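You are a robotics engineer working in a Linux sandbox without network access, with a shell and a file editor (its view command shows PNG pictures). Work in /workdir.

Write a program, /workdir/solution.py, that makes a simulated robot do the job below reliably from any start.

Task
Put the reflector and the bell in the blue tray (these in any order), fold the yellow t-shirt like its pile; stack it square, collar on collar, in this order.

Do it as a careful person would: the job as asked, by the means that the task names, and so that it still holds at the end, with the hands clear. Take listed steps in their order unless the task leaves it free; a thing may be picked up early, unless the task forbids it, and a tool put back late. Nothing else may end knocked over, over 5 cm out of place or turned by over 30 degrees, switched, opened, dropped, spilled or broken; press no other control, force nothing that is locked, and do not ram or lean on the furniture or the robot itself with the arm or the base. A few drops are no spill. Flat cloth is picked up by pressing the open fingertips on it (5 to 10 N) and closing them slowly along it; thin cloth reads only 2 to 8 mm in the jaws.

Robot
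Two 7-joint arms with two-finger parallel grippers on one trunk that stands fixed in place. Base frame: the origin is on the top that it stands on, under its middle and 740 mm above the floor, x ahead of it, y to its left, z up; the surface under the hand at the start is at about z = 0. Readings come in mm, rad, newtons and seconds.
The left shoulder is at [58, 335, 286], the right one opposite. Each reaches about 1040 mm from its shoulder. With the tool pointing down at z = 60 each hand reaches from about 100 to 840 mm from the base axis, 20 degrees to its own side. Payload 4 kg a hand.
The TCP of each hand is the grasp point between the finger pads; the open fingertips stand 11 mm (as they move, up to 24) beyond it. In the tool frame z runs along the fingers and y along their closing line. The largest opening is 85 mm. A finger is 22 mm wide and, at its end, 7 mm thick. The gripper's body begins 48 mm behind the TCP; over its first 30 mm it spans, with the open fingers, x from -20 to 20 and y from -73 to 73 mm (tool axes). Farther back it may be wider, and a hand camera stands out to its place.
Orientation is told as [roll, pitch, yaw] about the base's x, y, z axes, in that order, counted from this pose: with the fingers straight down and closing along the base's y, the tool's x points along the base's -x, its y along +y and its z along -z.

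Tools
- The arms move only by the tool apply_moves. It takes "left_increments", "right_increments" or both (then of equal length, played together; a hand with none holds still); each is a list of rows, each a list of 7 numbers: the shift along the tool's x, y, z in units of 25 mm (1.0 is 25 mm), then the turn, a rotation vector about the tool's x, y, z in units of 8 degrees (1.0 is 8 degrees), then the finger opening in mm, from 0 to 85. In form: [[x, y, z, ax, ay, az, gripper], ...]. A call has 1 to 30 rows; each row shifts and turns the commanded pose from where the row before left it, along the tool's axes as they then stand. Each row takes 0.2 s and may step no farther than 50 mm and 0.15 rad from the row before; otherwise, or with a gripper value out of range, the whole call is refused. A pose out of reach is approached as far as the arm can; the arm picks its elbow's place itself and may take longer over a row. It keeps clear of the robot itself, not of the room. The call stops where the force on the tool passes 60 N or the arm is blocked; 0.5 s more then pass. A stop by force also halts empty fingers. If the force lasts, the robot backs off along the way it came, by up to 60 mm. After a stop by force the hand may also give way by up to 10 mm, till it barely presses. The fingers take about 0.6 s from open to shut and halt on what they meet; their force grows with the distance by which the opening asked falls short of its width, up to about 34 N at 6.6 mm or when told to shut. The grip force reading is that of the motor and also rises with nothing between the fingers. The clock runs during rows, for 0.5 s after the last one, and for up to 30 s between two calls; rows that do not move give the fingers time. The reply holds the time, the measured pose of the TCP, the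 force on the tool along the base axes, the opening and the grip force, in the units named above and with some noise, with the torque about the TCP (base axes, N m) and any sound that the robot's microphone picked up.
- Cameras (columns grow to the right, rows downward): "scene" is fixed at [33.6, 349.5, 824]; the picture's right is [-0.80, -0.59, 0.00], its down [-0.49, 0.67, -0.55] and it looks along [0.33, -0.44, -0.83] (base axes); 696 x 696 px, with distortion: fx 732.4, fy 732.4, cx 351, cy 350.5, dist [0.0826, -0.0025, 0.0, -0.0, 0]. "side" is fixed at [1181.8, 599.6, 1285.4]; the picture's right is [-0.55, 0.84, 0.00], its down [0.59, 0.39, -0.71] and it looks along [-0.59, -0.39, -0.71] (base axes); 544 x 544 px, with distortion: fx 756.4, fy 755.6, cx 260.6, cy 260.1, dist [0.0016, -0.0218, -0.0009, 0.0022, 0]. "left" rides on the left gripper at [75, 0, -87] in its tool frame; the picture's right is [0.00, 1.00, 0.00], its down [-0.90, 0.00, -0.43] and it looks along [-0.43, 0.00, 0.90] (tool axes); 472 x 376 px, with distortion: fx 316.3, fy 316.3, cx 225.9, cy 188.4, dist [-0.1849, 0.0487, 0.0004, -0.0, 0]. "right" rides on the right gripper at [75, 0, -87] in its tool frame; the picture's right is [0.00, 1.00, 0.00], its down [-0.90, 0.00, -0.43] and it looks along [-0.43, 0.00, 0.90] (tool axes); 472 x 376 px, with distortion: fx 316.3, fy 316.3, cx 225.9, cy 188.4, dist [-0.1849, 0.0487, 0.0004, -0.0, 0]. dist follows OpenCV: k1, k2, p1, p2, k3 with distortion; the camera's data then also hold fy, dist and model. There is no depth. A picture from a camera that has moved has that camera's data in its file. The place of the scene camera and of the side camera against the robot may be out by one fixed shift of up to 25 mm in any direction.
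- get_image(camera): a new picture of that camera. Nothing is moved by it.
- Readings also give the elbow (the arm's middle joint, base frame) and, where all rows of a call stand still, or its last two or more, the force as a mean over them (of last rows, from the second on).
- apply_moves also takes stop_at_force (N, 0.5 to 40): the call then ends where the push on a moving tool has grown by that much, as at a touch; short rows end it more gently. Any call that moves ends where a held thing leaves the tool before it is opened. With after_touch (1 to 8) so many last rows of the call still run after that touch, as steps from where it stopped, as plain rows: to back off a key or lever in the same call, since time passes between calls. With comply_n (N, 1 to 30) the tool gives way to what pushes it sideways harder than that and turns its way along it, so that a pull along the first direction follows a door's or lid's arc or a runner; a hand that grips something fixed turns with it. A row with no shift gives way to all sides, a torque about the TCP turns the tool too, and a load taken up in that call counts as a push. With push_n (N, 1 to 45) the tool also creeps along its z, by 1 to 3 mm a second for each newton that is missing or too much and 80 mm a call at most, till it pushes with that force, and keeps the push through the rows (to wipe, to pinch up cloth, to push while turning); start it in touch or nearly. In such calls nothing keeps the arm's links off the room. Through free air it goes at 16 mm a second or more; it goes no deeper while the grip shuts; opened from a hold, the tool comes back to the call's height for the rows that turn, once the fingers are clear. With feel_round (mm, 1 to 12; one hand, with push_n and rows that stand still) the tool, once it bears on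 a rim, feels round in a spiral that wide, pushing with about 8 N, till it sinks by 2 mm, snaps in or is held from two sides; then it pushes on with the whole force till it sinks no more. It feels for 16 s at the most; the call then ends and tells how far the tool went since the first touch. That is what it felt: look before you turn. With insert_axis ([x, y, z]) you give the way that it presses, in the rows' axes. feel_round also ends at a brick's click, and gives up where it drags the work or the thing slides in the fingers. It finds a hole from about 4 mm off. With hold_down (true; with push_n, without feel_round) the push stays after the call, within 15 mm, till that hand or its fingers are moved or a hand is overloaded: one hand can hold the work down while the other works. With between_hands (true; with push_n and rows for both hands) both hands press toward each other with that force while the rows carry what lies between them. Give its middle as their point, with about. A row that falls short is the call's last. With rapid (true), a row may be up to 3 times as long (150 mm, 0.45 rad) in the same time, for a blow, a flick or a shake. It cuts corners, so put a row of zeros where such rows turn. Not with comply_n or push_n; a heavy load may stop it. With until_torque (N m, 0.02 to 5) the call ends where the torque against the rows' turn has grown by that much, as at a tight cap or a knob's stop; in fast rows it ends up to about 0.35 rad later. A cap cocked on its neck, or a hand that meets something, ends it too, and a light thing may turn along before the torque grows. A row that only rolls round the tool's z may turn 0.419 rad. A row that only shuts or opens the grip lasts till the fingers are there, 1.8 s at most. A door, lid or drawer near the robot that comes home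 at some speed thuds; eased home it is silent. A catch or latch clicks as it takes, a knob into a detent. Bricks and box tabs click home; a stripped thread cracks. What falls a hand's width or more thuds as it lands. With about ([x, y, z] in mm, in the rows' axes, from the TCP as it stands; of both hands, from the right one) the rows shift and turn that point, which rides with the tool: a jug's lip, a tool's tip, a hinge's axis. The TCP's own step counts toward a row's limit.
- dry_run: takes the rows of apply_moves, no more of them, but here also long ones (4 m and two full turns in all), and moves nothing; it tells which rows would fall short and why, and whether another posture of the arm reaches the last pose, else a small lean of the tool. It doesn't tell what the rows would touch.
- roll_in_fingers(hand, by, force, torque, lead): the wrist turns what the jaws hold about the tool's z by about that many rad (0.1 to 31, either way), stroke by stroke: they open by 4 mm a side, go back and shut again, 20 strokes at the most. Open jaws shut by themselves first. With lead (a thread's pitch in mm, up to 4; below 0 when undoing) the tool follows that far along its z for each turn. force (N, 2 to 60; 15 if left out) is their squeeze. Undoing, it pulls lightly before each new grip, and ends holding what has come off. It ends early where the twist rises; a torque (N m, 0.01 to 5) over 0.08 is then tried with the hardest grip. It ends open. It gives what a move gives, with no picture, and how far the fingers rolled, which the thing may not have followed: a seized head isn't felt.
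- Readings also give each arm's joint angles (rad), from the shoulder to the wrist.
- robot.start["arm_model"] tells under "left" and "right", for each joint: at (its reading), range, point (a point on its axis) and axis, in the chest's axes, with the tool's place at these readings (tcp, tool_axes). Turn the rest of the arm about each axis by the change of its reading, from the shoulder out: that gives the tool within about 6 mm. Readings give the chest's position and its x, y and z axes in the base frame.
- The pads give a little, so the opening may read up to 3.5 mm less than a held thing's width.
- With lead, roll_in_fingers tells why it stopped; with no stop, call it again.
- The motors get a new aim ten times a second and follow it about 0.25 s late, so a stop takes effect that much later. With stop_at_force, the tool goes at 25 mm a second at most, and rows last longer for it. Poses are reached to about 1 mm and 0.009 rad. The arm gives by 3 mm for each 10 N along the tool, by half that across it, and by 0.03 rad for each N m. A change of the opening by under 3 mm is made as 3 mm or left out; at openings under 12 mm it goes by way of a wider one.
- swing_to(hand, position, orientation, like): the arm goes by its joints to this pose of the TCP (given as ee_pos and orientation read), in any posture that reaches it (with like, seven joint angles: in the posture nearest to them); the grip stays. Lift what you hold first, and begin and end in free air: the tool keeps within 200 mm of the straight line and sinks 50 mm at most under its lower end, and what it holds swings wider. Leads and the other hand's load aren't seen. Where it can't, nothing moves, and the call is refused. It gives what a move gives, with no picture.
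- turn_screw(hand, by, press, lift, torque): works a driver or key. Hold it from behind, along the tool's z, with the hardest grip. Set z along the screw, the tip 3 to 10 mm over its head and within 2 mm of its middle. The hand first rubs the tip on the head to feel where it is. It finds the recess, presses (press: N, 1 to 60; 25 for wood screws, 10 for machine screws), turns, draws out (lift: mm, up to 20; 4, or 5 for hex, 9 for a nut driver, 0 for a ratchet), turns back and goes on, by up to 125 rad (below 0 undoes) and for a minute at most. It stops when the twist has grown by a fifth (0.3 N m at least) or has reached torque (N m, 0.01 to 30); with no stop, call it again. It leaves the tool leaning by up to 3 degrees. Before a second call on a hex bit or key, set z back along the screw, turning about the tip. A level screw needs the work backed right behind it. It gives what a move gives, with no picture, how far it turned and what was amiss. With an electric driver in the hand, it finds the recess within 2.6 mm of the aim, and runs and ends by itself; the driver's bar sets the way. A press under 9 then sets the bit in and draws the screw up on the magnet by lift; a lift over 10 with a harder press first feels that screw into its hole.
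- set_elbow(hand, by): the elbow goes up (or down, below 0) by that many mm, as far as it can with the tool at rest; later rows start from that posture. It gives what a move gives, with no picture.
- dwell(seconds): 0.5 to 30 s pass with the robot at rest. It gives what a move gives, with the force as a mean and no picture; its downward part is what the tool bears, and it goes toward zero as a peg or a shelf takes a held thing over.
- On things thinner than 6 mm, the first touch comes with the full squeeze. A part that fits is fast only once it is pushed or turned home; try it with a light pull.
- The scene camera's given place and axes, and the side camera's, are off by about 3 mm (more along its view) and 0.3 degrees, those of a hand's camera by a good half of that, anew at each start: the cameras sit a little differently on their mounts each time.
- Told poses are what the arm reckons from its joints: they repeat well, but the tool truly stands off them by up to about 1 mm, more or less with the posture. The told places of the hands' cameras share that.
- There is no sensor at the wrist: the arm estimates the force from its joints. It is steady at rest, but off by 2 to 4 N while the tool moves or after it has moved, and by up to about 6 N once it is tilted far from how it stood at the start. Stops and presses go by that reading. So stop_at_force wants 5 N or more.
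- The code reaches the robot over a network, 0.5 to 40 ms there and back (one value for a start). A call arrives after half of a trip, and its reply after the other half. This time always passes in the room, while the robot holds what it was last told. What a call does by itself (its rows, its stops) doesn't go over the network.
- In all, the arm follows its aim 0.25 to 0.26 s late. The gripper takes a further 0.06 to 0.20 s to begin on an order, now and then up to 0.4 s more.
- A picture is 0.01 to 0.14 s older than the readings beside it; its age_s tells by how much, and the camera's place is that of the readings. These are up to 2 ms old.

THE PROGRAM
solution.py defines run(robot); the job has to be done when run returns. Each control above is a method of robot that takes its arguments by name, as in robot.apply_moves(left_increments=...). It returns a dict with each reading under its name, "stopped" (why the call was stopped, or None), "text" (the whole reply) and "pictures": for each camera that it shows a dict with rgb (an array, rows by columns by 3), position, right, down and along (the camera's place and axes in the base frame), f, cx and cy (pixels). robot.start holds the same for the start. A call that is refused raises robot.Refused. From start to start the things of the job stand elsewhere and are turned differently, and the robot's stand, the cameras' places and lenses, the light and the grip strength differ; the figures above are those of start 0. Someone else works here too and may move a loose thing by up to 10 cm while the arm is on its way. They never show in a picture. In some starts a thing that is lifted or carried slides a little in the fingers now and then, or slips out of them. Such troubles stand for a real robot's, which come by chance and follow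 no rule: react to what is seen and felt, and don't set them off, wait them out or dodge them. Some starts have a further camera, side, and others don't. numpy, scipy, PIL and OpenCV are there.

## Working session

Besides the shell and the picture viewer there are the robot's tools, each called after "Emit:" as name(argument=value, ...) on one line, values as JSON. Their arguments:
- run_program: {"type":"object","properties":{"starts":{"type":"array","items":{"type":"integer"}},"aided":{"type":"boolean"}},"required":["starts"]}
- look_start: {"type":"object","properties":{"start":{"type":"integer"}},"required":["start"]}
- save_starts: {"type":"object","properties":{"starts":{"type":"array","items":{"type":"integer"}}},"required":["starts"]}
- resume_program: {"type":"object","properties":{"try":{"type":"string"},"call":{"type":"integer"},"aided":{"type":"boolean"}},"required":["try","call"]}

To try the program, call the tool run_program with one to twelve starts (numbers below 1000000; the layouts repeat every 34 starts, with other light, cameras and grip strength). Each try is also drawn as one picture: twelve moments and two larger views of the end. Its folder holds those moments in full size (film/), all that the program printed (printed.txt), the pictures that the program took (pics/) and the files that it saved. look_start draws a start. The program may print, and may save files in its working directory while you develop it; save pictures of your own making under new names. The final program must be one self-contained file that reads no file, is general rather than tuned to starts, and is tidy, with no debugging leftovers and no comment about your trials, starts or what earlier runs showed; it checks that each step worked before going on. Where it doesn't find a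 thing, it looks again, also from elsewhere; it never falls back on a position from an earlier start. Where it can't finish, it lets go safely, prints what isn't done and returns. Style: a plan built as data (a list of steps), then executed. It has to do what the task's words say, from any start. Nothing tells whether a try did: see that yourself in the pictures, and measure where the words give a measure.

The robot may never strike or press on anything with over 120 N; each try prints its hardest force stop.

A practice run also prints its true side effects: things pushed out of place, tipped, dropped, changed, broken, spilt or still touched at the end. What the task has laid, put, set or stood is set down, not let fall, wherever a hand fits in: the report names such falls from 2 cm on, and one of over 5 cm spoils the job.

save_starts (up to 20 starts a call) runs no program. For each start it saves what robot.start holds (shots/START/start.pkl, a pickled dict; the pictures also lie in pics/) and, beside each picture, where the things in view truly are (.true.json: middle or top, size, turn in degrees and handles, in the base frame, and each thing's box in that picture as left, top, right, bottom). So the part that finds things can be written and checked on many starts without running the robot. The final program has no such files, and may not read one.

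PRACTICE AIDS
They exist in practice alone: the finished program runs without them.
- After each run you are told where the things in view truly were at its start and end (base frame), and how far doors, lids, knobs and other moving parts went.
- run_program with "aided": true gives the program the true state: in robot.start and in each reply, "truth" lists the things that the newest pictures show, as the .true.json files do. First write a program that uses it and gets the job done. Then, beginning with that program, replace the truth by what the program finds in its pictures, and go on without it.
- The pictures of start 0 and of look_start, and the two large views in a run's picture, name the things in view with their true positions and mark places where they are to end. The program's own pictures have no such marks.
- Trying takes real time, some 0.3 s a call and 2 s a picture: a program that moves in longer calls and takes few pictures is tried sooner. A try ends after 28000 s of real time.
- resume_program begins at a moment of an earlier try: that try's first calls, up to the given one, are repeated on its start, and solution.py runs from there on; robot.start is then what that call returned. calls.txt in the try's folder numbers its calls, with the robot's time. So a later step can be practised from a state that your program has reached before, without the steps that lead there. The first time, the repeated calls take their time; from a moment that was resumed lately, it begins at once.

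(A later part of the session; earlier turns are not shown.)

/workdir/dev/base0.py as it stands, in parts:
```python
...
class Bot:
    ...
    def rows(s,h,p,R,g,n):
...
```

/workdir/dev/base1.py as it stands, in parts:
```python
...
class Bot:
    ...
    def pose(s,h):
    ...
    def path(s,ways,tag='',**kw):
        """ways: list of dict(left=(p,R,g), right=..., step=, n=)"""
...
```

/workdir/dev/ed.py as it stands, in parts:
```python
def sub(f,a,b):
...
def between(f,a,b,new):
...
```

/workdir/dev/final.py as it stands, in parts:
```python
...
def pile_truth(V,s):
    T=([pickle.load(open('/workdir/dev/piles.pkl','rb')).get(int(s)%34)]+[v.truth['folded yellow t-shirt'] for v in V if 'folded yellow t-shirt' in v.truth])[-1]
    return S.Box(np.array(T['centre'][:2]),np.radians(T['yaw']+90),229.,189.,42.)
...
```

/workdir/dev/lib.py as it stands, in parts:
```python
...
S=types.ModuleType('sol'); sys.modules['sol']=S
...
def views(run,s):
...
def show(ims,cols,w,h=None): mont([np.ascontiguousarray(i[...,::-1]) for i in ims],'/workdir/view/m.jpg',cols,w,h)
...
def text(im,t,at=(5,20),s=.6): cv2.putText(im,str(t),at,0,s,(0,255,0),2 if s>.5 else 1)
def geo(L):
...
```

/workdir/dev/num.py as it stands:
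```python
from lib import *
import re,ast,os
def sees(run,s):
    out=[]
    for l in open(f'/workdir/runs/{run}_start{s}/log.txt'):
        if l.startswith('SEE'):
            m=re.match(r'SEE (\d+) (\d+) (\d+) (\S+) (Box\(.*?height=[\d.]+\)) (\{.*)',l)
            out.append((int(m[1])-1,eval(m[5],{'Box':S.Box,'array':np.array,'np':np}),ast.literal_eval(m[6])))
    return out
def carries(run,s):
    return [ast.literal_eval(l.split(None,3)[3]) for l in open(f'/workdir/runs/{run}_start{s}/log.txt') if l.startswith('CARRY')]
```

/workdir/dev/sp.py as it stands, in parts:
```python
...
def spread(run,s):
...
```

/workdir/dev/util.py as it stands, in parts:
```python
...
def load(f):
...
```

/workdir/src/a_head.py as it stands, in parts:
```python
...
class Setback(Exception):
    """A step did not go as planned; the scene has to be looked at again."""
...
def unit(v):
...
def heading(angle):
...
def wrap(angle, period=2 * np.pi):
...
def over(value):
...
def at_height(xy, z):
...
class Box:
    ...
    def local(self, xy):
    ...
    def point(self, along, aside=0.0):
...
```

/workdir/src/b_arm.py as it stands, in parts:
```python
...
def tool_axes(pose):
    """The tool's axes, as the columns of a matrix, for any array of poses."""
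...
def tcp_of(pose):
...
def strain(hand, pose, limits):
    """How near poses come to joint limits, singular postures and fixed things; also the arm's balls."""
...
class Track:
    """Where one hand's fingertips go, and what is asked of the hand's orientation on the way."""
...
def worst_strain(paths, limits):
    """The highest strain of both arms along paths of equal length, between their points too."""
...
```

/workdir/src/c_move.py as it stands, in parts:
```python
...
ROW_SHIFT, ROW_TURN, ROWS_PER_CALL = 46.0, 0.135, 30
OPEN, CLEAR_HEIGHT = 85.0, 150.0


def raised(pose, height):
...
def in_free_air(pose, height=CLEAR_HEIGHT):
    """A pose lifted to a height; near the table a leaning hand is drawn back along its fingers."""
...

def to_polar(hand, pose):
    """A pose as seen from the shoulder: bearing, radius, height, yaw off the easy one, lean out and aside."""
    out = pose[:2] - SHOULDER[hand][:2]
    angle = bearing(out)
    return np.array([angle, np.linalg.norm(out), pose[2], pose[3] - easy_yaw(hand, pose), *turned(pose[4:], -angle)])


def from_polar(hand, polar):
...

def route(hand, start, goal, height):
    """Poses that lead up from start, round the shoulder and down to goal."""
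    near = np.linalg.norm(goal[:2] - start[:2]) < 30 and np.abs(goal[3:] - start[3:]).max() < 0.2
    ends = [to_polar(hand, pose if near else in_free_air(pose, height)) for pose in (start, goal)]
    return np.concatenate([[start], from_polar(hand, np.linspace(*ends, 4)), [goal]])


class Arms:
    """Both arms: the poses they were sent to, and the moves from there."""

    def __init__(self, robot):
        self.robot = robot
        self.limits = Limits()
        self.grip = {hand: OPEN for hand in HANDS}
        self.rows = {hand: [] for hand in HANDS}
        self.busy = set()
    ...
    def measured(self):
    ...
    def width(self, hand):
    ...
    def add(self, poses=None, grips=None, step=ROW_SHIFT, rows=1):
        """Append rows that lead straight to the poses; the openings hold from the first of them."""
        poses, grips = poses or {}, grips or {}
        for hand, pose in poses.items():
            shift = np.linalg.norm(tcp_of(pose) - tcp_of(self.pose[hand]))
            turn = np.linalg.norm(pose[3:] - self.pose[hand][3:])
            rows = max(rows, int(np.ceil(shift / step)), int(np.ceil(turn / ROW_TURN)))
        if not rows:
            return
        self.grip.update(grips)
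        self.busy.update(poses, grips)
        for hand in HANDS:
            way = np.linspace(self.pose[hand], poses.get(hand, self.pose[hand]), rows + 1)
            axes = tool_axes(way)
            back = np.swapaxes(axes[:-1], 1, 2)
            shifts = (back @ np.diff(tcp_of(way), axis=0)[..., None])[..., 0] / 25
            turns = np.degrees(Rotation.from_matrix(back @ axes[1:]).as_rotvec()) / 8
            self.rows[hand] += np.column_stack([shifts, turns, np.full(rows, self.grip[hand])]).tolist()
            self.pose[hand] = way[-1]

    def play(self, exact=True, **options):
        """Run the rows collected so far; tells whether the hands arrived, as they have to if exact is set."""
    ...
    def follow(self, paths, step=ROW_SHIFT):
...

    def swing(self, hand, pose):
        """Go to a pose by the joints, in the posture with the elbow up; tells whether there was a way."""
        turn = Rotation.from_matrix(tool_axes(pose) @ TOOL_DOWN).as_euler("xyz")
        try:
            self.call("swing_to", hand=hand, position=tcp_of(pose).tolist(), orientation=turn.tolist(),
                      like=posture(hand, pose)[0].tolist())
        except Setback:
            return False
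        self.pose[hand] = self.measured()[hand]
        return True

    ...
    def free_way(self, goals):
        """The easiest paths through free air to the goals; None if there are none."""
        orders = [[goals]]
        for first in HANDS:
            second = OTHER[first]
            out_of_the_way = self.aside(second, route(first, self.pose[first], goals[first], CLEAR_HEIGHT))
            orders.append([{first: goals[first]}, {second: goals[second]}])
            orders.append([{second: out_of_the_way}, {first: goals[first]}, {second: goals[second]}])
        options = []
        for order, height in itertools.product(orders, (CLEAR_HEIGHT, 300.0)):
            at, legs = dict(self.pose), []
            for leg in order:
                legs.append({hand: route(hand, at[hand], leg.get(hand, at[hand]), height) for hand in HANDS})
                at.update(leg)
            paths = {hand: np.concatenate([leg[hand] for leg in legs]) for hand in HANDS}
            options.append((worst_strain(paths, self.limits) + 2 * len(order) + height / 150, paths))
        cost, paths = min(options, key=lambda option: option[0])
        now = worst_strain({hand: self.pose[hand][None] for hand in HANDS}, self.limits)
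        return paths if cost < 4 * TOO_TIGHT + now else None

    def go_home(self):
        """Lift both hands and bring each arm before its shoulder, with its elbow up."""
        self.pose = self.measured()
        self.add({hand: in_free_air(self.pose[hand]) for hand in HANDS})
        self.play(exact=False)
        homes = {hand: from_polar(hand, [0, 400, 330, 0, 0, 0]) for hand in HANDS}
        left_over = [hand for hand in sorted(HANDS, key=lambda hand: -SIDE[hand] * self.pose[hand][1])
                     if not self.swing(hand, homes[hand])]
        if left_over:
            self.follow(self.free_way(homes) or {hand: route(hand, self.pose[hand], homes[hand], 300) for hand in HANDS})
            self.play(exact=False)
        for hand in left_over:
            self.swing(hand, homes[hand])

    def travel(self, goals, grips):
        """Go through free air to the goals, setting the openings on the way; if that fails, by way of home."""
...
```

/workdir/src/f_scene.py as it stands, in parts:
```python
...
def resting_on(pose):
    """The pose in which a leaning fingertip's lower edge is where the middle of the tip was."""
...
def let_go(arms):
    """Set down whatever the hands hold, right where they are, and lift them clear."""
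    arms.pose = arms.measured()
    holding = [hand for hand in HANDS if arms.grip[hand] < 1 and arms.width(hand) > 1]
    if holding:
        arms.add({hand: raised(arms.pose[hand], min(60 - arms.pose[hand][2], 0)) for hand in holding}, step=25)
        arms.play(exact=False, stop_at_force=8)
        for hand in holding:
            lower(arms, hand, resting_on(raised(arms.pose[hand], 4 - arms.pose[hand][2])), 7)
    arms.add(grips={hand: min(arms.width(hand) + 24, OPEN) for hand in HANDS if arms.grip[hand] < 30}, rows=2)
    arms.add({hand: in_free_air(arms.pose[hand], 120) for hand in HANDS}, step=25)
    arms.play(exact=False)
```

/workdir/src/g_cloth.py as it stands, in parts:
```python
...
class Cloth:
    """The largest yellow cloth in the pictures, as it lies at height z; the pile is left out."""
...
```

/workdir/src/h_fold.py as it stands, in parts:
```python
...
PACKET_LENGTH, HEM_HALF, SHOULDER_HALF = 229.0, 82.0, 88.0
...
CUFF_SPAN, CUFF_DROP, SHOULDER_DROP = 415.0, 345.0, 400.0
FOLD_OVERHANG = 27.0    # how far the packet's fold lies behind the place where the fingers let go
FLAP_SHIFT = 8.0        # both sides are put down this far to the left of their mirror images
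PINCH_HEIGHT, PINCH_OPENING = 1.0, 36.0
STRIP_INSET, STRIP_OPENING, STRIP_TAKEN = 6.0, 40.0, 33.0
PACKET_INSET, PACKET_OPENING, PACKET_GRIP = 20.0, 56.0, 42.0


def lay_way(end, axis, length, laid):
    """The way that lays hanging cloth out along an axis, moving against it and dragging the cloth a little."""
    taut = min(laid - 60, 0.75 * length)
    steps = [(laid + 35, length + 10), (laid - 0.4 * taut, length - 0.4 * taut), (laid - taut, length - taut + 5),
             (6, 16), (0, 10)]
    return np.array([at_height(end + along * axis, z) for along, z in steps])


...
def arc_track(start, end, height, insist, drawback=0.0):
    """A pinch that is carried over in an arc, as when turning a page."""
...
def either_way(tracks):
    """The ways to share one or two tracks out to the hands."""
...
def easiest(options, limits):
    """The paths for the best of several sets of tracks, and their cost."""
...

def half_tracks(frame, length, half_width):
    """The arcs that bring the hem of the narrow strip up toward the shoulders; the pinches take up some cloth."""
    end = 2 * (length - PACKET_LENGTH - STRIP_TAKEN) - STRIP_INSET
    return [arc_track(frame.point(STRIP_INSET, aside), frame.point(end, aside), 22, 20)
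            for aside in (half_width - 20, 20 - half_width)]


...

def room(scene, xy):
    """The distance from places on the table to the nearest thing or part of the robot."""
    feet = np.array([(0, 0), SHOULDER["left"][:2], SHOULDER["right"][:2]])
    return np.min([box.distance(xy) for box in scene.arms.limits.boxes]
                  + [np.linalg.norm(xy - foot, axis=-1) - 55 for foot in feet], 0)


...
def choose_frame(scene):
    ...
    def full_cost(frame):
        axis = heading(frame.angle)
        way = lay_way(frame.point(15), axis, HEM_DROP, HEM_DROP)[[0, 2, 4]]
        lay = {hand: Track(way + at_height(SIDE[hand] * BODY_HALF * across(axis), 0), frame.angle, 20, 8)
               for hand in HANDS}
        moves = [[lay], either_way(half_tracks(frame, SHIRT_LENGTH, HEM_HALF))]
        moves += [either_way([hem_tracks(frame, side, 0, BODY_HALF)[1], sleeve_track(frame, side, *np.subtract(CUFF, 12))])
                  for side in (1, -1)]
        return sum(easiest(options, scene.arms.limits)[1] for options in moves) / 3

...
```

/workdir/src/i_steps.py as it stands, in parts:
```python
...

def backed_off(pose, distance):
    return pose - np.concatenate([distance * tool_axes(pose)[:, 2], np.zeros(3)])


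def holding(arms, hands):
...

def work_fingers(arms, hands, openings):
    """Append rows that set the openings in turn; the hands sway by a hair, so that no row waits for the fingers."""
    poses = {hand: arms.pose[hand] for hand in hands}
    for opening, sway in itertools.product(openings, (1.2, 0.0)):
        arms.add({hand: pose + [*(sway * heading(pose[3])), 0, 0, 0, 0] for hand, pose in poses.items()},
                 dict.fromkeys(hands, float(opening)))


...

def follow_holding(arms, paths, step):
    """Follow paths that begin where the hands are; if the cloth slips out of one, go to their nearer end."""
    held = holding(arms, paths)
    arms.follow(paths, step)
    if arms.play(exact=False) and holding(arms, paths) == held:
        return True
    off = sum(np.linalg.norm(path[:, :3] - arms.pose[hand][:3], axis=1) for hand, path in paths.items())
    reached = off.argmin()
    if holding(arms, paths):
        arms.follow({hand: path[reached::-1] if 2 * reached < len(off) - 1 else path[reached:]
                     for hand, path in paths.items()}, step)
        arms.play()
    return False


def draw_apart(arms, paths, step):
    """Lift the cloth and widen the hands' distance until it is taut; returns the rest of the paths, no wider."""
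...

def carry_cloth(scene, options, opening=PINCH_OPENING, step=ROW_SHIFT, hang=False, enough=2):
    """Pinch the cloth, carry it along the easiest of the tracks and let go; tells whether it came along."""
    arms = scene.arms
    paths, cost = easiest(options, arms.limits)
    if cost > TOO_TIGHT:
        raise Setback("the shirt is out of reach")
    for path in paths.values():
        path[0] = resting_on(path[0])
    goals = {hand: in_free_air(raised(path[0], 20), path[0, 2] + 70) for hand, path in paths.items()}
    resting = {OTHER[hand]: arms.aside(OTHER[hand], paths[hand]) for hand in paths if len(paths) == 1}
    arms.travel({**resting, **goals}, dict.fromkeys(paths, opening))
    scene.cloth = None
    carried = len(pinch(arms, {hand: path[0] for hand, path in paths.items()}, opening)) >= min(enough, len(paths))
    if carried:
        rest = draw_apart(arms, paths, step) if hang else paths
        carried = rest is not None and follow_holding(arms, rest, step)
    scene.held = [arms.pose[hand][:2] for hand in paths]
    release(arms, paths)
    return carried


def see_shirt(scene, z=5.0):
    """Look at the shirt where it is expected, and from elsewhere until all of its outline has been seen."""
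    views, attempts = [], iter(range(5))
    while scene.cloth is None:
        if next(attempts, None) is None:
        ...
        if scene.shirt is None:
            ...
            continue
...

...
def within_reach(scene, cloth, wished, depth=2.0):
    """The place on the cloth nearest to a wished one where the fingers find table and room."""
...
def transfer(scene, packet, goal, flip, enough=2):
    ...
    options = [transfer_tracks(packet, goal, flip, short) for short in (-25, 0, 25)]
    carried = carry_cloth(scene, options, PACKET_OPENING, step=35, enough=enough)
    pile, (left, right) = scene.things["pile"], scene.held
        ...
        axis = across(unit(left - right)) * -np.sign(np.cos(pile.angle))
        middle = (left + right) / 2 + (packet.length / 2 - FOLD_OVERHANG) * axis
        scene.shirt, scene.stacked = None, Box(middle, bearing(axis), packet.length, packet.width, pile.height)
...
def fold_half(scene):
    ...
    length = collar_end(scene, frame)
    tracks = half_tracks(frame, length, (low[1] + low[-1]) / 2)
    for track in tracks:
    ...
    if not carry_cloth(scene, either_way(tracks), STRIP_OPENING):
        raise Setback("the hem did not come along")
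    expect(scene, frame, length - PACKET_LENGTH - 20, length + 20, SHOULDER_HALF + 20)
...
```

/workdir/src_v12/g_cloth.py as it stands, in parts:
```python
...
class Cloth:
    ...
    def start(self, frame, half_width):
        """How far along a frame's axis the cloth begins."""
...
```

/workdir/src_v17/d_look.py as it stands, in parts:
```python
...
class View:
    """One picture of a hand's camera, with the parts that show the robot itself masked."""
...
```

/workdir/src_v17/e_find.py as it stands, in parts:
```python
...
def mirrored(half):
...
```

View /workdir/view/m.jpg

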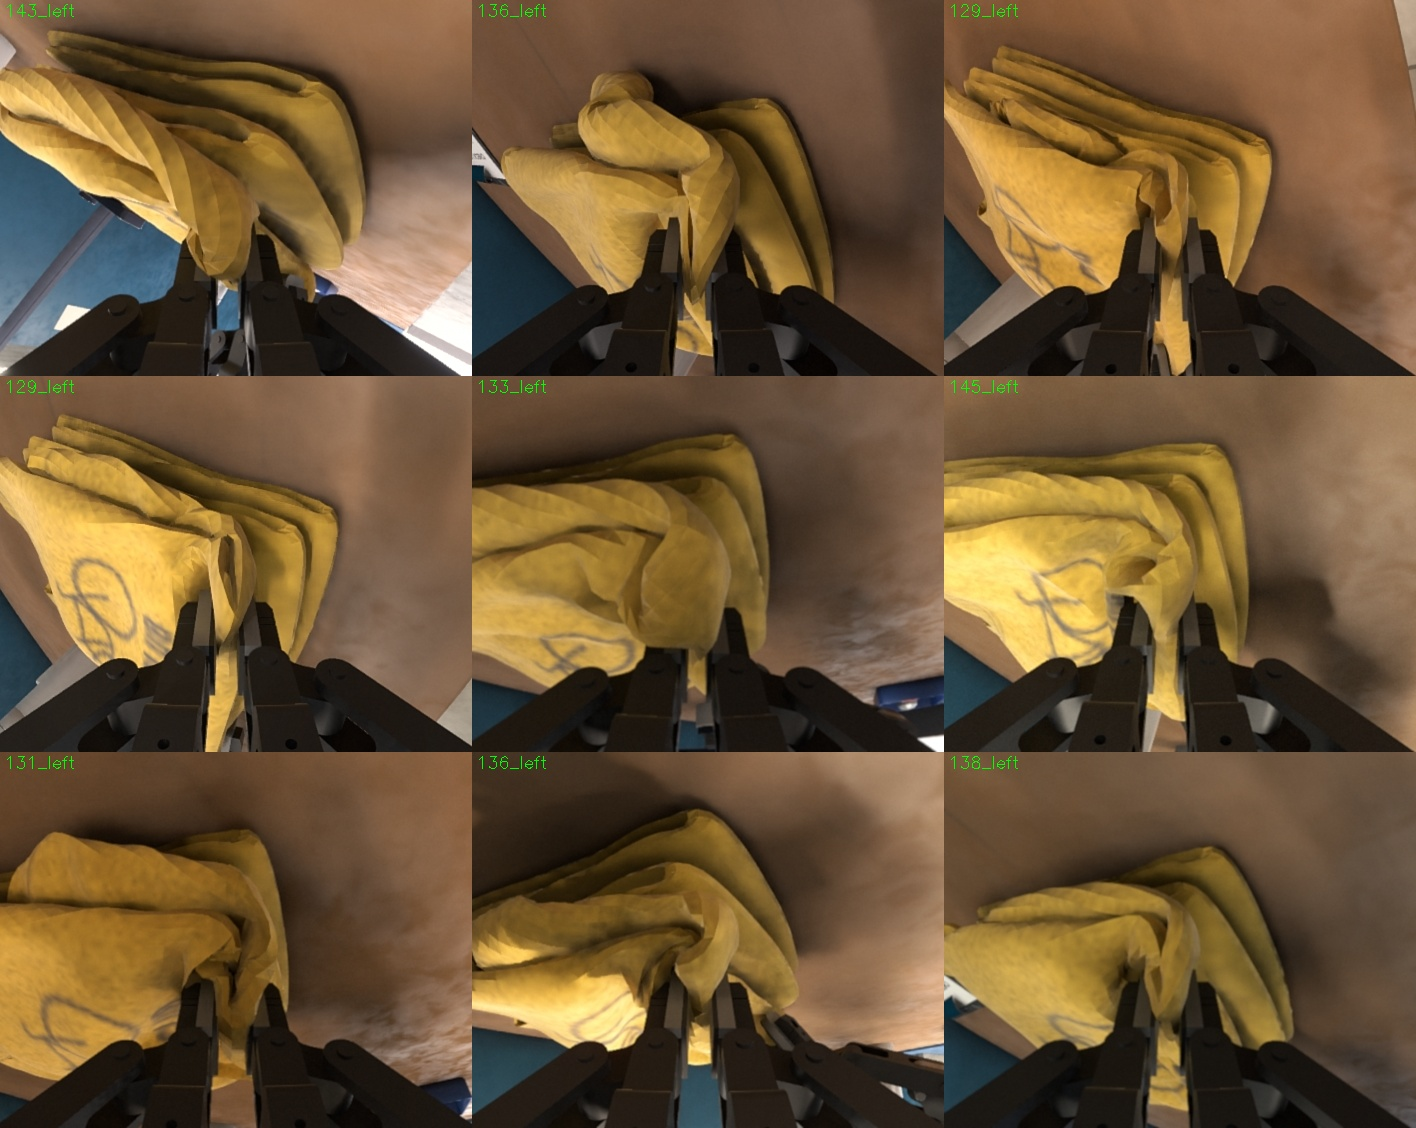

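```bash
cd /workdir; cp -r src src_v18; cd dev; cat ed.py; cat > /tmp/e1.py <<'E'
import sys; sys.path.insert(0,'/workdir/dev')
from ed import *
f='c_move.py'
sub(f,'''OPEN, CLEAR_HEIGHT = 85.0, 150.0
''','''OPEN, CLEAR_HEIGHT = 85.0, 150.0
LEAN_CHANGES = np.array([(0, 0, 0, 0, *change) for change in itertools.product(np.linspace(-0.4, 0.4, 5), repeat=2)])
''')
sub(f,'''def to_polar(hand, pose):''','''def eased(hand, pose, limits):
    """A pose with its lean changed as far as that spares the arm."""
    poses = pose + LEAN_CHANGES
    return poses[(strain(hand, poses, limits)[0] + 15 * np.linalg.norm(LEAN_CHANGES, axis=1)).argmin()]


def steps_along(way):
    """The shifts and the turns from each pose to the next, in the tool's axes."""
    axes = tool_axes(way)
    back = np.swapaxes(axes[:-1], 1, 2)
    return (back @ np.diff(tcp_of(way), axis=0)[..., None])[..., 0], Rotation.from_matrix(back @ axes[1:]).as_rotvec()


def to_polar(hand, pose):''')
between(f,'def route(','class Arms','''def route(hand, start, goal, height, limits):
    """Poses that lead up from start, round the shoulder and down to goal."""
    near = np.linalg.norm(goal[:2] - start[:2]) < 30 and np.abs(goal[3:] - start[3:]).max() < 0.2
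    ends = [to_polar(hand, pose if near else eased(hand, in_free_air(pose, height), limits)) for pose in (start, goal)]
    return np.concatenate([[start], from_polar(hand, np.linspace(*ends, 4)), [goal]])


''')
sub(f,'''            shift = np.linalg.norm(tcp_of(pose) - tcp_of(self.pose[hand]))
            turn = np.linalg.norm(pose[3:] - self.pose[hand][3:])
''','''            shift, turn = 8 * np.linalg.norm(steps_along(np.linspace(self.pose[hand], pose, 9)), axis=-1).max(-1)
''')
sub(f,'''            axes = tool_axes(way)
            back = np.swapaxes(axes[:-1], 1, 2)
            shifts = (back @ np.diff(tcp_of(way), axis=0)[..., None])[..., 0] / 25
            turns = np.degrees(Rotation.from_matrix(back @ axes[1:]).as_rotvec()) / 8
            self.rows[hand] += np.column_stack([shifts, turns, np.full(rows, self.grip[hand])]).tolist()
''','''            shifts, turns = steps_along(way)
            self.rows[hand] += np.column_stack([shifts / 25, np.degrees(turns) / 8, [self.grip[hand]] * rows]).tolist()
''')
sub(f,'''route(first, self.pose[first], goals[first], CLEAR_HEIGHT))''','''route(first, self.pose[first], goals[first], CLEAR_HEIGHT, self.limits))''')
sub(f,'''route(hand, at[hand], leg.get(hand, at[hand]), height) for hand in HANDS})''','''route(hand, at[hand], leg.get(hand, at[hand]), height, self.limits) for hand in HANDS})''')
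sub(f,'''            self.follow(self.free_way(homes) or {hand: route(hand, self.pose[hand], homes[hand], 300) for hand in HANDS})
''','''            self.follow(self.free_way(homes)
                        or {hand: route(hand, self.pose[hand], homes[hand], 300, self.limits) for hand in HANDS})
''')
sub(f,'''        self.add({hand: in_free_air(self.pose[hand]) for hand in HANDS})
        self.play(exact=False)
        homes''','''        self.lift(HANDS, CLEAR_HEIGHT)
        homes''')
sub(f,'''    def swing(self, hand, pose):''','''    def lift(self, hands, height, step=ROW_SHIFT):
        self.add({hand: eased(hand, in_free_air(self.pose[hand], height), self.limits) for hand in hands}, step=step)
        self.play(exact=False)

    def swing(self, hand, pose):''')
f='f_scene.py'
sub(f,'''    arms.add({hand: in_free_air(arms.pose[hand], 120) for hand in HANDS}, step=25)
    arms.play(exact=False)''','''    arms.lift(HANDS, 120, step=25)''')
E
python3 /tmp/e1.py
```

```text
def sub(f,a,b):
    f='/workdir/src/'+f; s=open(f).read(); assert s.count(a)==1,(f,a,s.count(a)); open(f,'w').write(s.replace(a,b))
def between(f,a,b,new):
    f='/workdir/src/'+f; s=open(f).read(); i=s.index(a); j=s.index(b,i) if b else len(s); open(f,'w').write(s[:i]+new+s[j:])
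```

```bash
cd /workdir/dev; cat > /tmp/e2.py <<'E'
import sys; sys.path.insert(0,'/workdir/dev')
from ed import *
f='h_fold.py'
between(f,'FOLD_OVERHANG = 27.0','def lay_way','''FLAP_SHIFT = 8.0        # both sides are put down this far to the left of their mirror images
FOLD_BEND = 8.0         # how much length the round of the fold takes from each half
PINCH_HEIGHT, PINCH_OPENING = 1.0, 36.0
# Edges of several layers are scooped up: one finger pins them a bite from the edge, the other comes from outside.
STRIP_BITE, PACKET_BITE, SCOOP_START, SCOOP_LEAN = 26.0, 32.0, 18.0, 0.16
PACKET_GRIP = 60.0


''')
between(f,'def half_tracks','def room','''def half_tracks(frame, length, pinches):
    """The arcs that turn the narrow strip's hem over toward the shoulders; at their end the bite falls forward."""
    line = length - PACKET_LENGTH - FOLD_BEND
    tracks = [arc_track(frame.point(along, aside), frame.point(2 * line - along, aside), 28, 30) for along, aside in pinches]
    for track in tracks:
        track.leans = np.outer([0, 0, 0, 0.5, 1], -0.5 * heading(frame.angle))
    return tracks


def transfer_tracks(packet, goal, flip, short):
    """Lift the packet by its fold, hang it over the goal's collar end, or short of it, and lay it front up.

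    The boxes point to the collar, and their height is that of the surface under the packet.
    """
    length = packet.length - PACKET_BITE
    lifts = [(PACKET_BITE, PINCH_HEIGHT), (PACKET_BITE + 35, 110), (150, length + 60)]
    touch = packet.length / 2 - short
    end = min(touch - length + 5, PACKET_BITE - packet.length / 2)
    lay = [(-60, length + 45), (touch - 40, length + 40), (touch, length + 15), (touch - 12, length - 18),
           (end + 0.62 * length, 0.7 * length), (end + 0.25 * length, 0.34 * length), (end, 16)]
    turns = wrap(goal.angle + flip * np.pi - packet.angle) * np.repeat([0, 1], [len(lifts), len(lay)])
    leans = np.outer(np.arange(len(turns)) >= len(turns) - 2, 0.6 * heading(goal.angle))
    tracks = {}
    for hand in HANDS:
        aside = PACKET_GRIP * SIDE[hand] * np.sign(np.cos(packet.angle))
        points = [at_height(packet.point(along - packet.length / 2, aside), packet.height + z) for along, z in lifts]
        points += [at_height(goal.point(along, -aside if flip else aside), goal.height + z) for along, z in lay]
        tracks[hand] = Track(np.array(points), packet.angle, 100, 150, turns, leans, rolls=2.0, drawback=short / 2)
    return tracks


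''')
sub(f,'''either_way(half_tracks(frame, SHIRT_LENGTH, HEM_HALF))]''','''either_way(half_tracks(frame, SHIRT_LENGTH, mirrored([(STRIP_BITE, HEM_HALF - 20)])))]''')
f='i_steps.py'
between(f,'def work_fingers','def follow_holding','''def opened(pose, opening, scoop):
    """The pose in which the finger that is ahead along scoop stands where it does when shut; no scoop, no shift."""
    line = unit(tool_axes(pose)[:2, 1])
    return pose - [*(np.sign(line @ scoop) * line * over(opening - 6) / 2), 0, 0, 0, 0]


def work_fingers(arms, poses, openings, scoop=NO_SCOOP):
    """Append rows that set the openings in turn; the hands sway by a hair, so that no row waits for the fingers."""
    for opening, sway in itertools.product(openings, (1.2, 0.0)):
        arms.add({hand: opened(pose, opening, scoop) + [*(sway * heading(pose[3])), 0, 0, 0, 0]
                  for hand, pose in poses.items()}, dict.fromkeys(poses, float(opening)))


def pinch(arms, poses, opening, scoop):
    """Press the open fingertips on the cloth and close them slowly along it; returns the hands that hold it."""
    arms.pose = arms.measured()
    arms.add({hand: raised(opened(pose, opening, scoop), 14) for hand, pose in poses.items()})
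    arms.play()
    arms.add({hand: opened(pose, opening, scoop) for hand, pose in poses.items()}, rows=2)
    work_fingers(arms, poses, [*np.arange(opening, 12, -7), 0], scoop)
    arms.play()
    for _ in range(3):
        stuck = [hand for hand in poses if arms.width(hand) > 14]
        if stuck:
            arms.add({hand: raised(arms.pose[hand], 2) for hand in stuck}, rows=3)
            arms.play()
    return holding(arms, poses)


def release(arms, hands):
    work_fingers(arms, {hand: arms.pose[hand] for hand in hands}, [34, 34])
    arms.add({hand: backed_off(arms.pose[hand], 40) for hand in hands}, step=20)
    arms.lift(hands, max(arms.pose[hand][2] for hand in hands) + 50)


''')
sub(f,'''def backed_off(pose''','''NO_SCOOP = np.zeros(2)


def backed_off(pose''')
between(f,'def carry_cloth','def see_shirt','''def carry_cloth(scene, options, opening=PINCH_OPENING, scoop=NO_SCOOP, step=ROW_SHIFT, hang=False, enough=2):
    """Pinch the cloth, carry it along the easiest of the tracks and let go; tells whether it came along."""
    arms = scene.arms
    paths, cost = easiest(options, arms.limits)
    if cost > TOO_TIGHT:
        raise Setback("the shirt is out of reach")
    goals = {}
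    for hand, path in paths.items():
        path[0] = resting_on(path[0] + [0, 0, 0, 0, *(SCOOP_LEAN * scoop)])
        above = in_free_air(raised(opened(path[0], opening, scoop), 20), path[0, 2] + 70)
        goals[hand] = eased(hand, above, arms.limits)
    resting = {OTHER[hand]: arms.aside(OTHER[hand], paths[hand]) for hand in paths if len(paths) == 1}
    arms.travel({**resting, **goals}, dict.fromkeys(paths, opening))
    scene.cloth = None
    pinched = pinch(arms, {hand: path[0] for hand, path in paths.items()}, opening, scoop)
    carried = len(pinched) >= min(enough, len(paths))
    if carried:
        rest = draw_apart(arms, paths, step) if hang else paths
        carried = rest is not None and follow_holding(arms, rest, step)
    scene.held = [arms.pose[hand][:2] for hand in paths]
    release(arms, paths)
    return carried


''')
sub(f,'''    carried = carry_cloth(scene, options, PACKET_OPENING, step=35, enough=enough)''','''    carried = carry_cloth(scene, options, PACKET_BITE + SCOOP_START, heading(packet.angle), step=35, enough=enough)''')
sub(f,'''(packet.length / 2 - FOLD_OVERHANG)''','''(packet.length / 2 - PACKET_BITE)''')
between(f,'''    tracks = half_tracks(frame, length, (low[1]''','''        raise Setback("the hem did not come along")''','''    edge = frame.local([within_reach(scene, cloth, frame.point(6, side * ((low[1] + low[-1]) / 2 - 22))) for side in (1, -1)])
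    tracks = half_tracks(frame, length, edge + [STRIP_BITE - 6, 0])
    if not carry_cloth(scene, either_way(tracks), STRIP_BITE + SCOOP_START, heading(frame.angle)):
''')
E
python3 /tmp/e2.py; cat > tt.py <<'E'
# feasibility of half fold and transfer in all layouts
from lib import *
F=pickle.load(open('frames.pkl','rb'))
for L in range(34):
    sc=geo(L); f=S.Box(**F[L]); lim=sc.arms.limits; out=[]
    p,c=S.easiest(S.either_way(S.half_tracks(f,425,S.mirrored([(26,60)]))),lim)
    out.append('half %.1f lean %s'%(c,[round(float(p[h][-1,4:]@S.heading(f.angle)),2) for h in S.HANDS]))
    pk=S.Box(f.point(425-115),f.angle,230,176)
    for g in (42,60):
        S.PACKET_GRIP=g; pile=sc.things['pile']
        p,c=S.easiest([S.transfer_tracks(pk,pile,True,s) for s in (-25,0,25)],lim)
        pit=[np.degrees(np.arcsin(S.tool_axes(p[h])[:,2,0]/np.maximum(np.sqrt(1-S.tool_axes(p[h])[:,2,1]**2),.2))) for h in S.HANDS]
        pit=[np.degrees(np.arctan2(S.tool_axes(p[h])[:,2,0],-S.tool_axes(p[h])[:,2,2])) for h in S.HANDS]
        out.append('g%d %.1f touch %.0f pitch %s lean %s w %.0f'%(g,c,pile.local((p['left'][5,:2]+p['right'][5,:2])/2)[0]-115,[(round(q.min()),round(q.max())) for q in pit],[round(float(p[h][-1,4:]@S.heading(pile.angle)),1) for h in S.HANDS],S.worst_strain(p,lim)))
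    print(L,' | '.join(out))
E
OMP_NUM_THREADS=1 python3 tt.py
```

```text
0 half 6.4 lean [-0.52, 0.03] | g42 9.1 touch 25 pitch [(-37, -30), (8, 8)] lean [0.1, 0.5] w 17 | g60 4.9 touch 25 pitch [(-30, -30), (0, 0)] lean [0.5, 0.8] w 12
1 half 7.3 lean [0.03, -0.52] | g42 5.7 touch 25 pitch [(0, 0), (-38, -37)] lean [0.5, 0.2] w 7 | g60 2.7 touch 25 pitch [(0, 0), (-30, -30)] lean [0.5, 0.4] w 2
2 half 15.3 lean [-0.58, -0.28] | g42 22.4 touch 25 pitch [(-23, -22), (30, 53)] lean [0.6, 0.5] w 56 | g60 26.5 touch 25 pitch [(-23, -22), (-135, 45)] lean [0.6, 0.4] w 84
3 half 5.7 lean [-0.07, -0.61] | g42 6.1 touch 25 pitch [(-30, -30), (-23, -22)] lean [1.1, 0.6] w 13 | g60 4.6 touch 25 pitch [(-15, -15), (-15, -15)] lean [0.8, 0.6] w 7
4 half 11.9 lean [-0.79, 0.0] | g42 17.9 touch 25 pitch [(-23, -22), (23, 45)] lean [0.6, 0.2] w 47 | g60 16.0 touch 25 pitch [(-30, -30), (0, 30)] lean [0.6, 0.0] w 14
5 half 8.5 lean [-0.56, -0.22] | g42 8.9 touch 25 pitch [(-23, -22), (-30, -30)] lean [0.6, -0.3] w 11 | g60 8.3 touch 25 pitch [(7, 8), (-30, -30)] lean [0.5, -0.3] w 14
6 half 5.1 lean [-0.2, -0.47] | g42 3.6 touch 25 pitch [(-30, -30), (-23, -23)] lean [0.6, 0.5] w 1 | g60 2.9 touch 25 pitch [(-23, -23), (-15, -15)] lean [0.6, 0.5] w 1
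7 half 4.4 lean [-0.37, -0.03] | g42 5.3 touch 25 pitch [(-23, -23), (37, 38)] lean [0.5, 0.4] w 20 | g60 4.6 touch 25 pitch [(-23, -23), (15, 15)] lean [0.5, 0.7] w 6
8 half 9.5 lean [-0.22, -0.56] | g42 9.4 touch 25 pitch [(-30, -30), (22, 23)] lean [0.3, 0.6] w 21 | g60 8.4 touch 25 pitch [(-23, -23), (22, 76)] lean [0.2, 0.6] w 15
9 half 8.5 lean [-0.56, -0.22] | g42 11.8 touch 25 pitch [(-23, -22), (-38, -37)] lean [0.6, 0.1] w 41 | g60 10.1 touch 25 pitch [(-38, -37), (0, 15)] lean [0.6, -0.3] w 7
10 half 3.0 lean [-0.47, -0.47] | g42 11.1 touch 25 pitch [(-23, -23), (15, 15)] lean [0.2, 0.7] w 30 | g60 5.9 touch 25 pitch [(-15, -15), (15, 15)] lean [0.5, 0.5] w 6
11 half 4.2 lean [-0.2, -0.25] | g42 4.6 touch 25 pitch [(7, 8), (-38, -37)] lean [0.3, 0.7] w 7 | g60 3.4 touch 25 pitch [(7, 8), (-30, -30)] lean [0.5, 0.5] w 8
12 half 5.1 lean [0.02, -0.47] | g42 4.2 touch 25 pitch [(-30, -30), (-23, -23)] lean [0.6, 0.5] w 2 | g60 3.2 touch 25 pitch [(15, 15), (-23, -22)] lean [0.5, 0.7] w 2
13 half 6.9 lean [-0.63, -0.03] | g42 25.0 touch 25 pitch [(-30, -30), (-135, 45)] lean [0.5, 0.8] w 101 | g60 15.6 touch -25 pitch [(-23, -23), (-150, 30)] lean [0.5, 0.6] w 31
14 half 7.0 lean [-0.33, 0.03] | g42 6.2 touch 25 pitch [(-23, -23), (-23, -23)] lean [0.5, -0.0] w 3 | g60 5.7 touch 25 pitch [(0, 0), (-23, -22)] lean [0.5, -0.0] w 7
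15 half 11.3 lean [-0.56, -0.26] | g42 14.0 touch 25 pitch [(-45, -30), (0, 8)] lean [0.4, 0.7] w 27 | g60 6.7 touch 25 pitch [(-30, -30), (0, 180)] lean [0.6, 1.0] w 7
16 half 3.0 lean [-0.47, -0.47] | g42 11.8 touch 25 pitch [(-15, -15), (-38, -37)] lean [0.3, -0.2] w 18 | g60 9.0 touch 25 pitch [(-15, -15), (-30, -23)] lean [0.3, -0.3] w 13
17 half 4.7 lean [-0.52, 0.0] | g42 8.7 touch 25 pitch [(-38, -30), (7, 8)] lean [0.4, 0.7] w 8 | g60 3.7 touch 25 pitch [(-23, -23), (7, 8)] lean [0.5, 0.7] w 7
18 half 4.8 lean [-0.52, 0.0] | g42 8.8 touch 25 pitch [(-23, -23), (-30, -30)] lean [0.5, 0.1] w 19 | g60 9.6 touch 25 pitch [(-23, -23), (8, 30)] lean [0.5, -0.0] w 11
19 half 9.5 lean [-0.56, -0.22] | g42 12.5 touch 25 pitch [(-23, -22), (-30, -23)] lean [0.6, -0.4] w 16 | g60 10.1 touch 25 pitch [(7, 8), (-30, -30)] lean [0.5, -0.3] w 12
20 half 12.7 lean [-0.79, 0.0] | g42 15.7 touch 25 pitch [(-38, -37), (0, 180)] lean [0.6, 0.6] w 24 | g60 16.3 touch 25 pitch [(-23, -22), (-64, 0)] lean [0.6, 0.9] w 36
21 half 11.3 lean [-0.56, -0.26] | g42 27.7 touch 25 pitch [(-38, -37), (-143, 38)] lean [0.6, 0.4] w 49 | g60 15.2 touch -0 pitch [(-30, -30), (-150, 109)] lean [0.6, 0.5] w 11
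22 half 5.7 lean [-0.61, -0.07] | g42 13.8 touch 25 pitch [(-23, -23), (-53, -37)] lean [0.5, 0.2] w 10 | g60 12.6 touch 25 pitch [(-23, -23), (30, 53)] lean [0.5, 0.2] w 18
23 half 5.6 lean [-0.47, 0.07] | g42 6.3 touch 25 pitch [(-38, -37), (-8, -7)] lean [0.6, -0.5] w 3 | g60 4.9 touch 25 pitch [(-23, -23), (-8, -7)] lean [0.5, -0.5] w 4
24 half 12.5 lean [0.0, -0.57] | g42 12.2 touch 25 pitch [(-30, -30), (-38, -37)] lean [0.7, 0.4] w 26 | g60 10.5 touch 25 pitch [(-8, -7), (-45, -45)] lean [0.5, 0.6] w 42
25 half 5.6 lean [-0.47, 0.07] | g42 7.5 touch 25 pitch [(-38, -37), (8, 8)] lean [0.6, -0.5] w 8 | g60 5.8 touch 25 pitch [(-23, -23), (8, 8)] lean [0.5, -0.5] w 10
26 half 12.7 lean [-0.79, 0.0] | g42 33.5 touch -25 pitch [(-38, -37), (-143, 38)] lean [0.6, -0.2] w 122 | g60 26.3 touch -25 pitch [(-30, -30), (-143, 38)] lean [0.6, -0.2] w 62
27 half 7.4 lean [-0.46, 0.03] | g42 7.3 touch 25 pitch [(-23, -23), (-23, -23)] lean [0.5, -0.0] w 14 | g60 6.7 touch 25 pitch [(-15, -15), (-23, -23)] lean [0.6, -0.0] w 16
28 half 5.7 lean [-0.07, -0.61] | g42 4.0 touch 25 pitch [(-23, -22), (-30, -30)] lean [0.6, 0.5] w 1 | g60 2.9 touch 25 pitch [(-15, -15), (-23, -23)] lean [0.6, 0.5] w 1
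29 half 4.1 lean [-0.39, -0.52] | g42 11.4 touch 25 pitch [(-23, -22), (-45, -30)] lean [0.5, 0.4] w 12 | g60 10.9 touch 25 pitch [(-23, -22), (15, 38)] lean [0.5, 0.2] w 11
30 half 7.4 lean [-0.46, 0.03] | g42 7.6 touch 25 pitch [(-30, -30), (22, 23)] lean [0.6, -0.0] w 15 | g60 6.8 touch 25 pitch [(-38, -37), (0, 8)] lean [0.6, -0.3] w 5
31 half 4.8 lean [-0.52, 0.0] | g42 13.4 touch 25 pitch [(-30, -30), (-38, -30)] lean [0.6, -0.0] w 22 | g60 11.6 touch 25 pitch [(-23, -23), (-30, -30)] lean [0.5, -0.1] w 25
32 half 11.8 lean [-0.68, 0.07] | g42 11.1 touch 25 pitch [(0, 0), (-38, -37)] lean [0.5, 0.3] w 21 | g60 5.9 touch 25 pitch [(0, 0), (-30, -30)] lean [0.5, 0.3] w 14
33 half 12.9 lean [-0.57, -0.47] | g42 21.5 touch 25 pitch [(-180, 0), (-38, -37)] lean [0.8, 0.1] w 66 | g60 18.3 touch 25 pitch [(-38, 143), (-8, 0)] lean [0.8, 0.0] w 75/workdir/dev/tt.py:12: RuntimeWarning: invalid value encountered in sqrt
  pit=[np.degrees(np.arcsin(S.tool_axes(p[h])[:,2,0]/np.maximum(np.sqrt(1-S.tool_axes(p[h])[:,2,1]**2),.2))) for h in S.HANDS]
```

```bash
cd /workdir/dev; export OMP_NUM_THREADS=1; cat > pr.py <<'E'
from num import *
out=[]
for d in sorted(glob.glob('/workdir/runs/01[4-8]_start*')):
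    run,s=os.path.basename(d).split('_start')
    try: V=views(run,s); E=sees(run,s)
    except Exception as e: continue
    last=-1
    for k,f,T in E:
        if k==last or not T or T.get('lies_open',0)<.8: continue
        last=k
        try: c=S.Cloth([V[k]],np.array(T['centre'][:2]),5.)
        except Exception: continue
        if c.area<.8*S.SHIRT_AREA: continue
        out.append((run,s,k,V[k].__dict__,T['centre'][:2])); print(run,s,k,round(c.printed.sum()*4),end=' | ')
pickle.dump(out,open('/tmp/spread.pkl','wb'))
E
python3 pr.py
```

```text
017 204 24 0 | 017 212 19 0 | 017 215 22 3244 | 017 215 23 1784 | 017 217 20 0 | 017 217 23 0 | 017 217 26 0 | 017 217 29 0 | 017 226 20 0 | 017 230 26 0 | 017 239 21 24 | 017 240 19 0 | 017 244 18 32 | 017 257 18 0 | 017 258 18 8 | 017 258 20 16 | 017 258 21 0 | 017 258 23 20 | 017 270 21 0 | 018 272 20 0 | 018 272 41 2424 | 018 272 45 0 | 018 279 19 0 | 018 279 40 1236 | 018 279 44 1260 | 018 280 20 0 | 018 280 40 1464 | 018 280 42 2220 | 018 280 49 0 | 018 285 23 0 | 018 285 24 0 | 018 285 54 0 | 018 298 18 4 | 018 298 20 8 | 018 304 21 156 | 018 304 46 2116 | 018 308 19 0 | 018 308 35 0 | 018 308 36 0 | 018 308 37 0 | 018 308 38 0 | 018 308 40 0 | 018 312 23 16376 | 018 312 29 1832 | 018 312 33 44 | 018 312 34 0 | 018 312 35 1340 | 018 312 38 1696 | 018 312 39 3948 | 018 312 46 764 | 018 312 51 10544 | 018 312 54 2524 | 018 317 22 348 | 018 317 24 676 | 018 317 27 604 | 018 317 28 524 | 018 317 31 0 | 018 323 19 0 | 018 323 45 2356 | 018 323 48 2180 | 018 323 51 0 | 018 326 22 0 | 018 326 41 2364 | 018 326 47 0 | 018 328 20 0 | 
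```

```bash
cd /workdir/dev; export OMP_NUM_THREADS=1; cat > pr2.py <<'E'
from num import *
D=pickle.load(open('/tmp/spread.pkl','rb')); ims=[]
for run,s,k,d,m in D:
    v=S.View.__new__(S.View); v.__dict__.update(d); c=S.Cloth([v],np.array(m),5.)
    a=c.printed.sum()*4
    if a<100: continue
    im=v.top(c.sheet,5.)[0][70:350,70:350].copy(); text(im,f'{s}:{k} {a:.0f}',s=.5); ims.append(im)
show(ims,6,280,280)
E
python3 pr2.py
```

```text
(no output)
```

View /workdir/view/m.jpg

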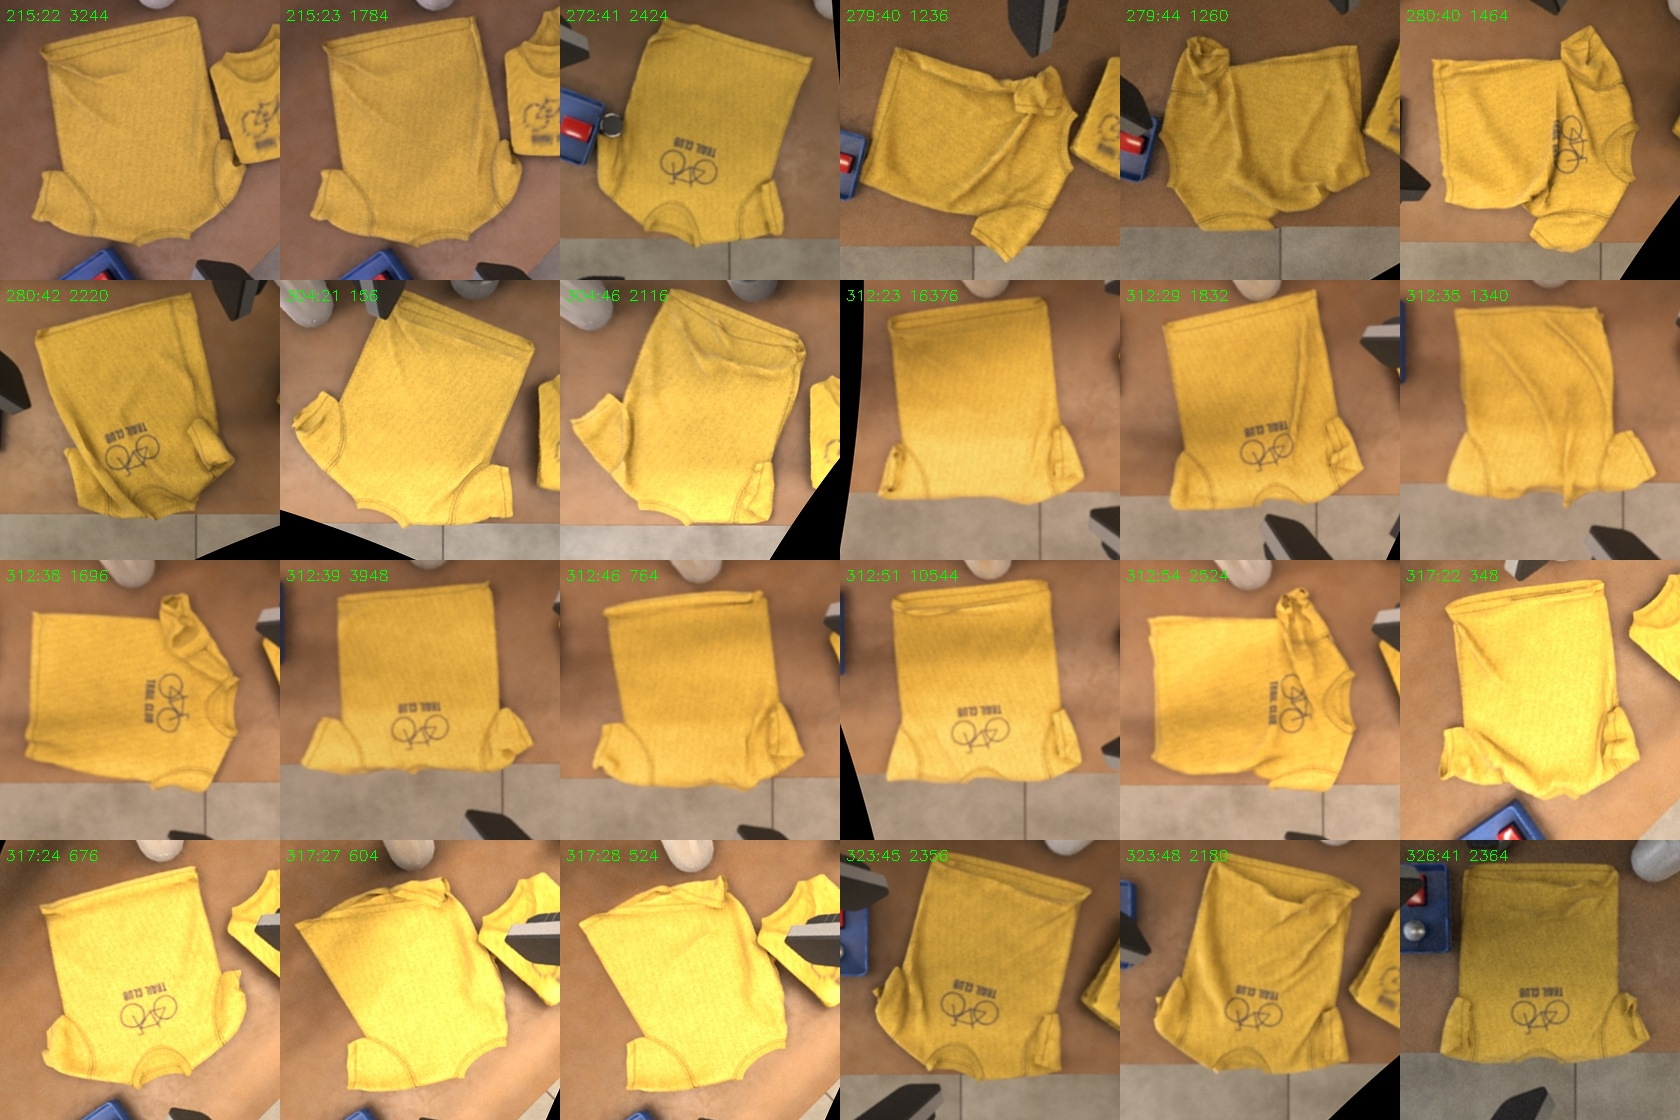

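```bash
cd /workdir/dev; export OMP_NUM_THREADS=1; cat > pr3.py <<'E'
from num import *
D=pickle.load(open('/tmp/spread.pkl','rb')); P={'272:41','280:40','280:42','312:29','312:38','312:39','312:51','312:54','317:24','323:45','323:48','326:41'}
R=[]
for run,s,k,d,m in D:
    v=S.View.__new__(S.View); v.__dict__.update(d); c=S.Cloth([v],np.array(m),5.,geo(int(s)%34).things['pile']); co=c.colours
    n=int(30/2)|1
    dk=ndi=None
    dk=S.ndimage.median_filter(co.light,n)-co.light; gr=S.ndimage.median_filter(co.warmth,n)-co.warmth
    dk2=cv2.morphologyEx(co.light,cv2.MORPH_BLACKHAT,np.ones((n,n))); gr2=cv2.morphologyEx(co.warmth,cv2.MORPH_BLACKHAT,np.ones((n,n)))
    inner=(c.distances<-12)&co.seen
    R.append((f'{s}:{k}' in P,f'{s}:{k}',[int((inner&(dk>a)&(gr>b)).sum()*4) for a,b in ((.06,.08),(.08,.12),(.1,.15))]+[int((inner&(dk2>a)&(gr2>b)).sum()*4) for a,b in ((.12,.15),(.15,.2),(.15,.25),(.2,.25))]))
for p in (True,False):
    A=np.array([r[2] for r in R if r[0]==p]); print(p,A.min(0) if p else A.max(0),np.median(A,0))
print([r[1:] for r in R if r[0]]); print([r[1:] for r in R if not r[0] and r[2][4]>100])
E
python3 pr3.py
```

```text
True [712 288 132 660 352  80  80] [2090. 1236.  832. 3050. 1890. 1350. 1218.]
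False [1704  940  756 2204 1320  952  952] [12.  0.  0. 40.  0.  0.  0.]
[('272:41', [2812, 1492, 1052, 3796, 2304, 1632, 1576]), ('280:40', [1920, 1280, 824, 3516, 2384, 1488, 1240]), ('280:42', [2872, 2000, 1352, 4268, 3008, 2052, 1904]), ('312:29', [2328, 1244, 892, 3112, 2008, 1424, 1376]), ('312:38', [2100, 1164, 792, 2912, 1688, 1168, 1128]), ('312:39', [1268, 728, 540, 1396, 828, 500, 500]), ('312:51', [824, 468, 264, 660, 388, 180, 180]), ('312:54', [1700, 1100, 776, 2568, 1752, 1276, 1196]), ('317:24', [712, 288, 132, 824, 352, 80, 80]), ('323:45', [3076, 1716, 1088, 3960, 2320, 1632, 1560]), ('323:48', [2080, 1228, 840, 2988, 1772, 1236, 1160]), ('326:41', [2668, 1496, 1016, 3832, 2432, 1580, 1488])]
[('215:22', [1704, 940, 756, 2204, 1320, 952, 952]), ('239:21', [280, 100, 32, 368, 116, 12, 8]), ('279:44', [16, 0, 0, 748, 348, 236, 140])]
```

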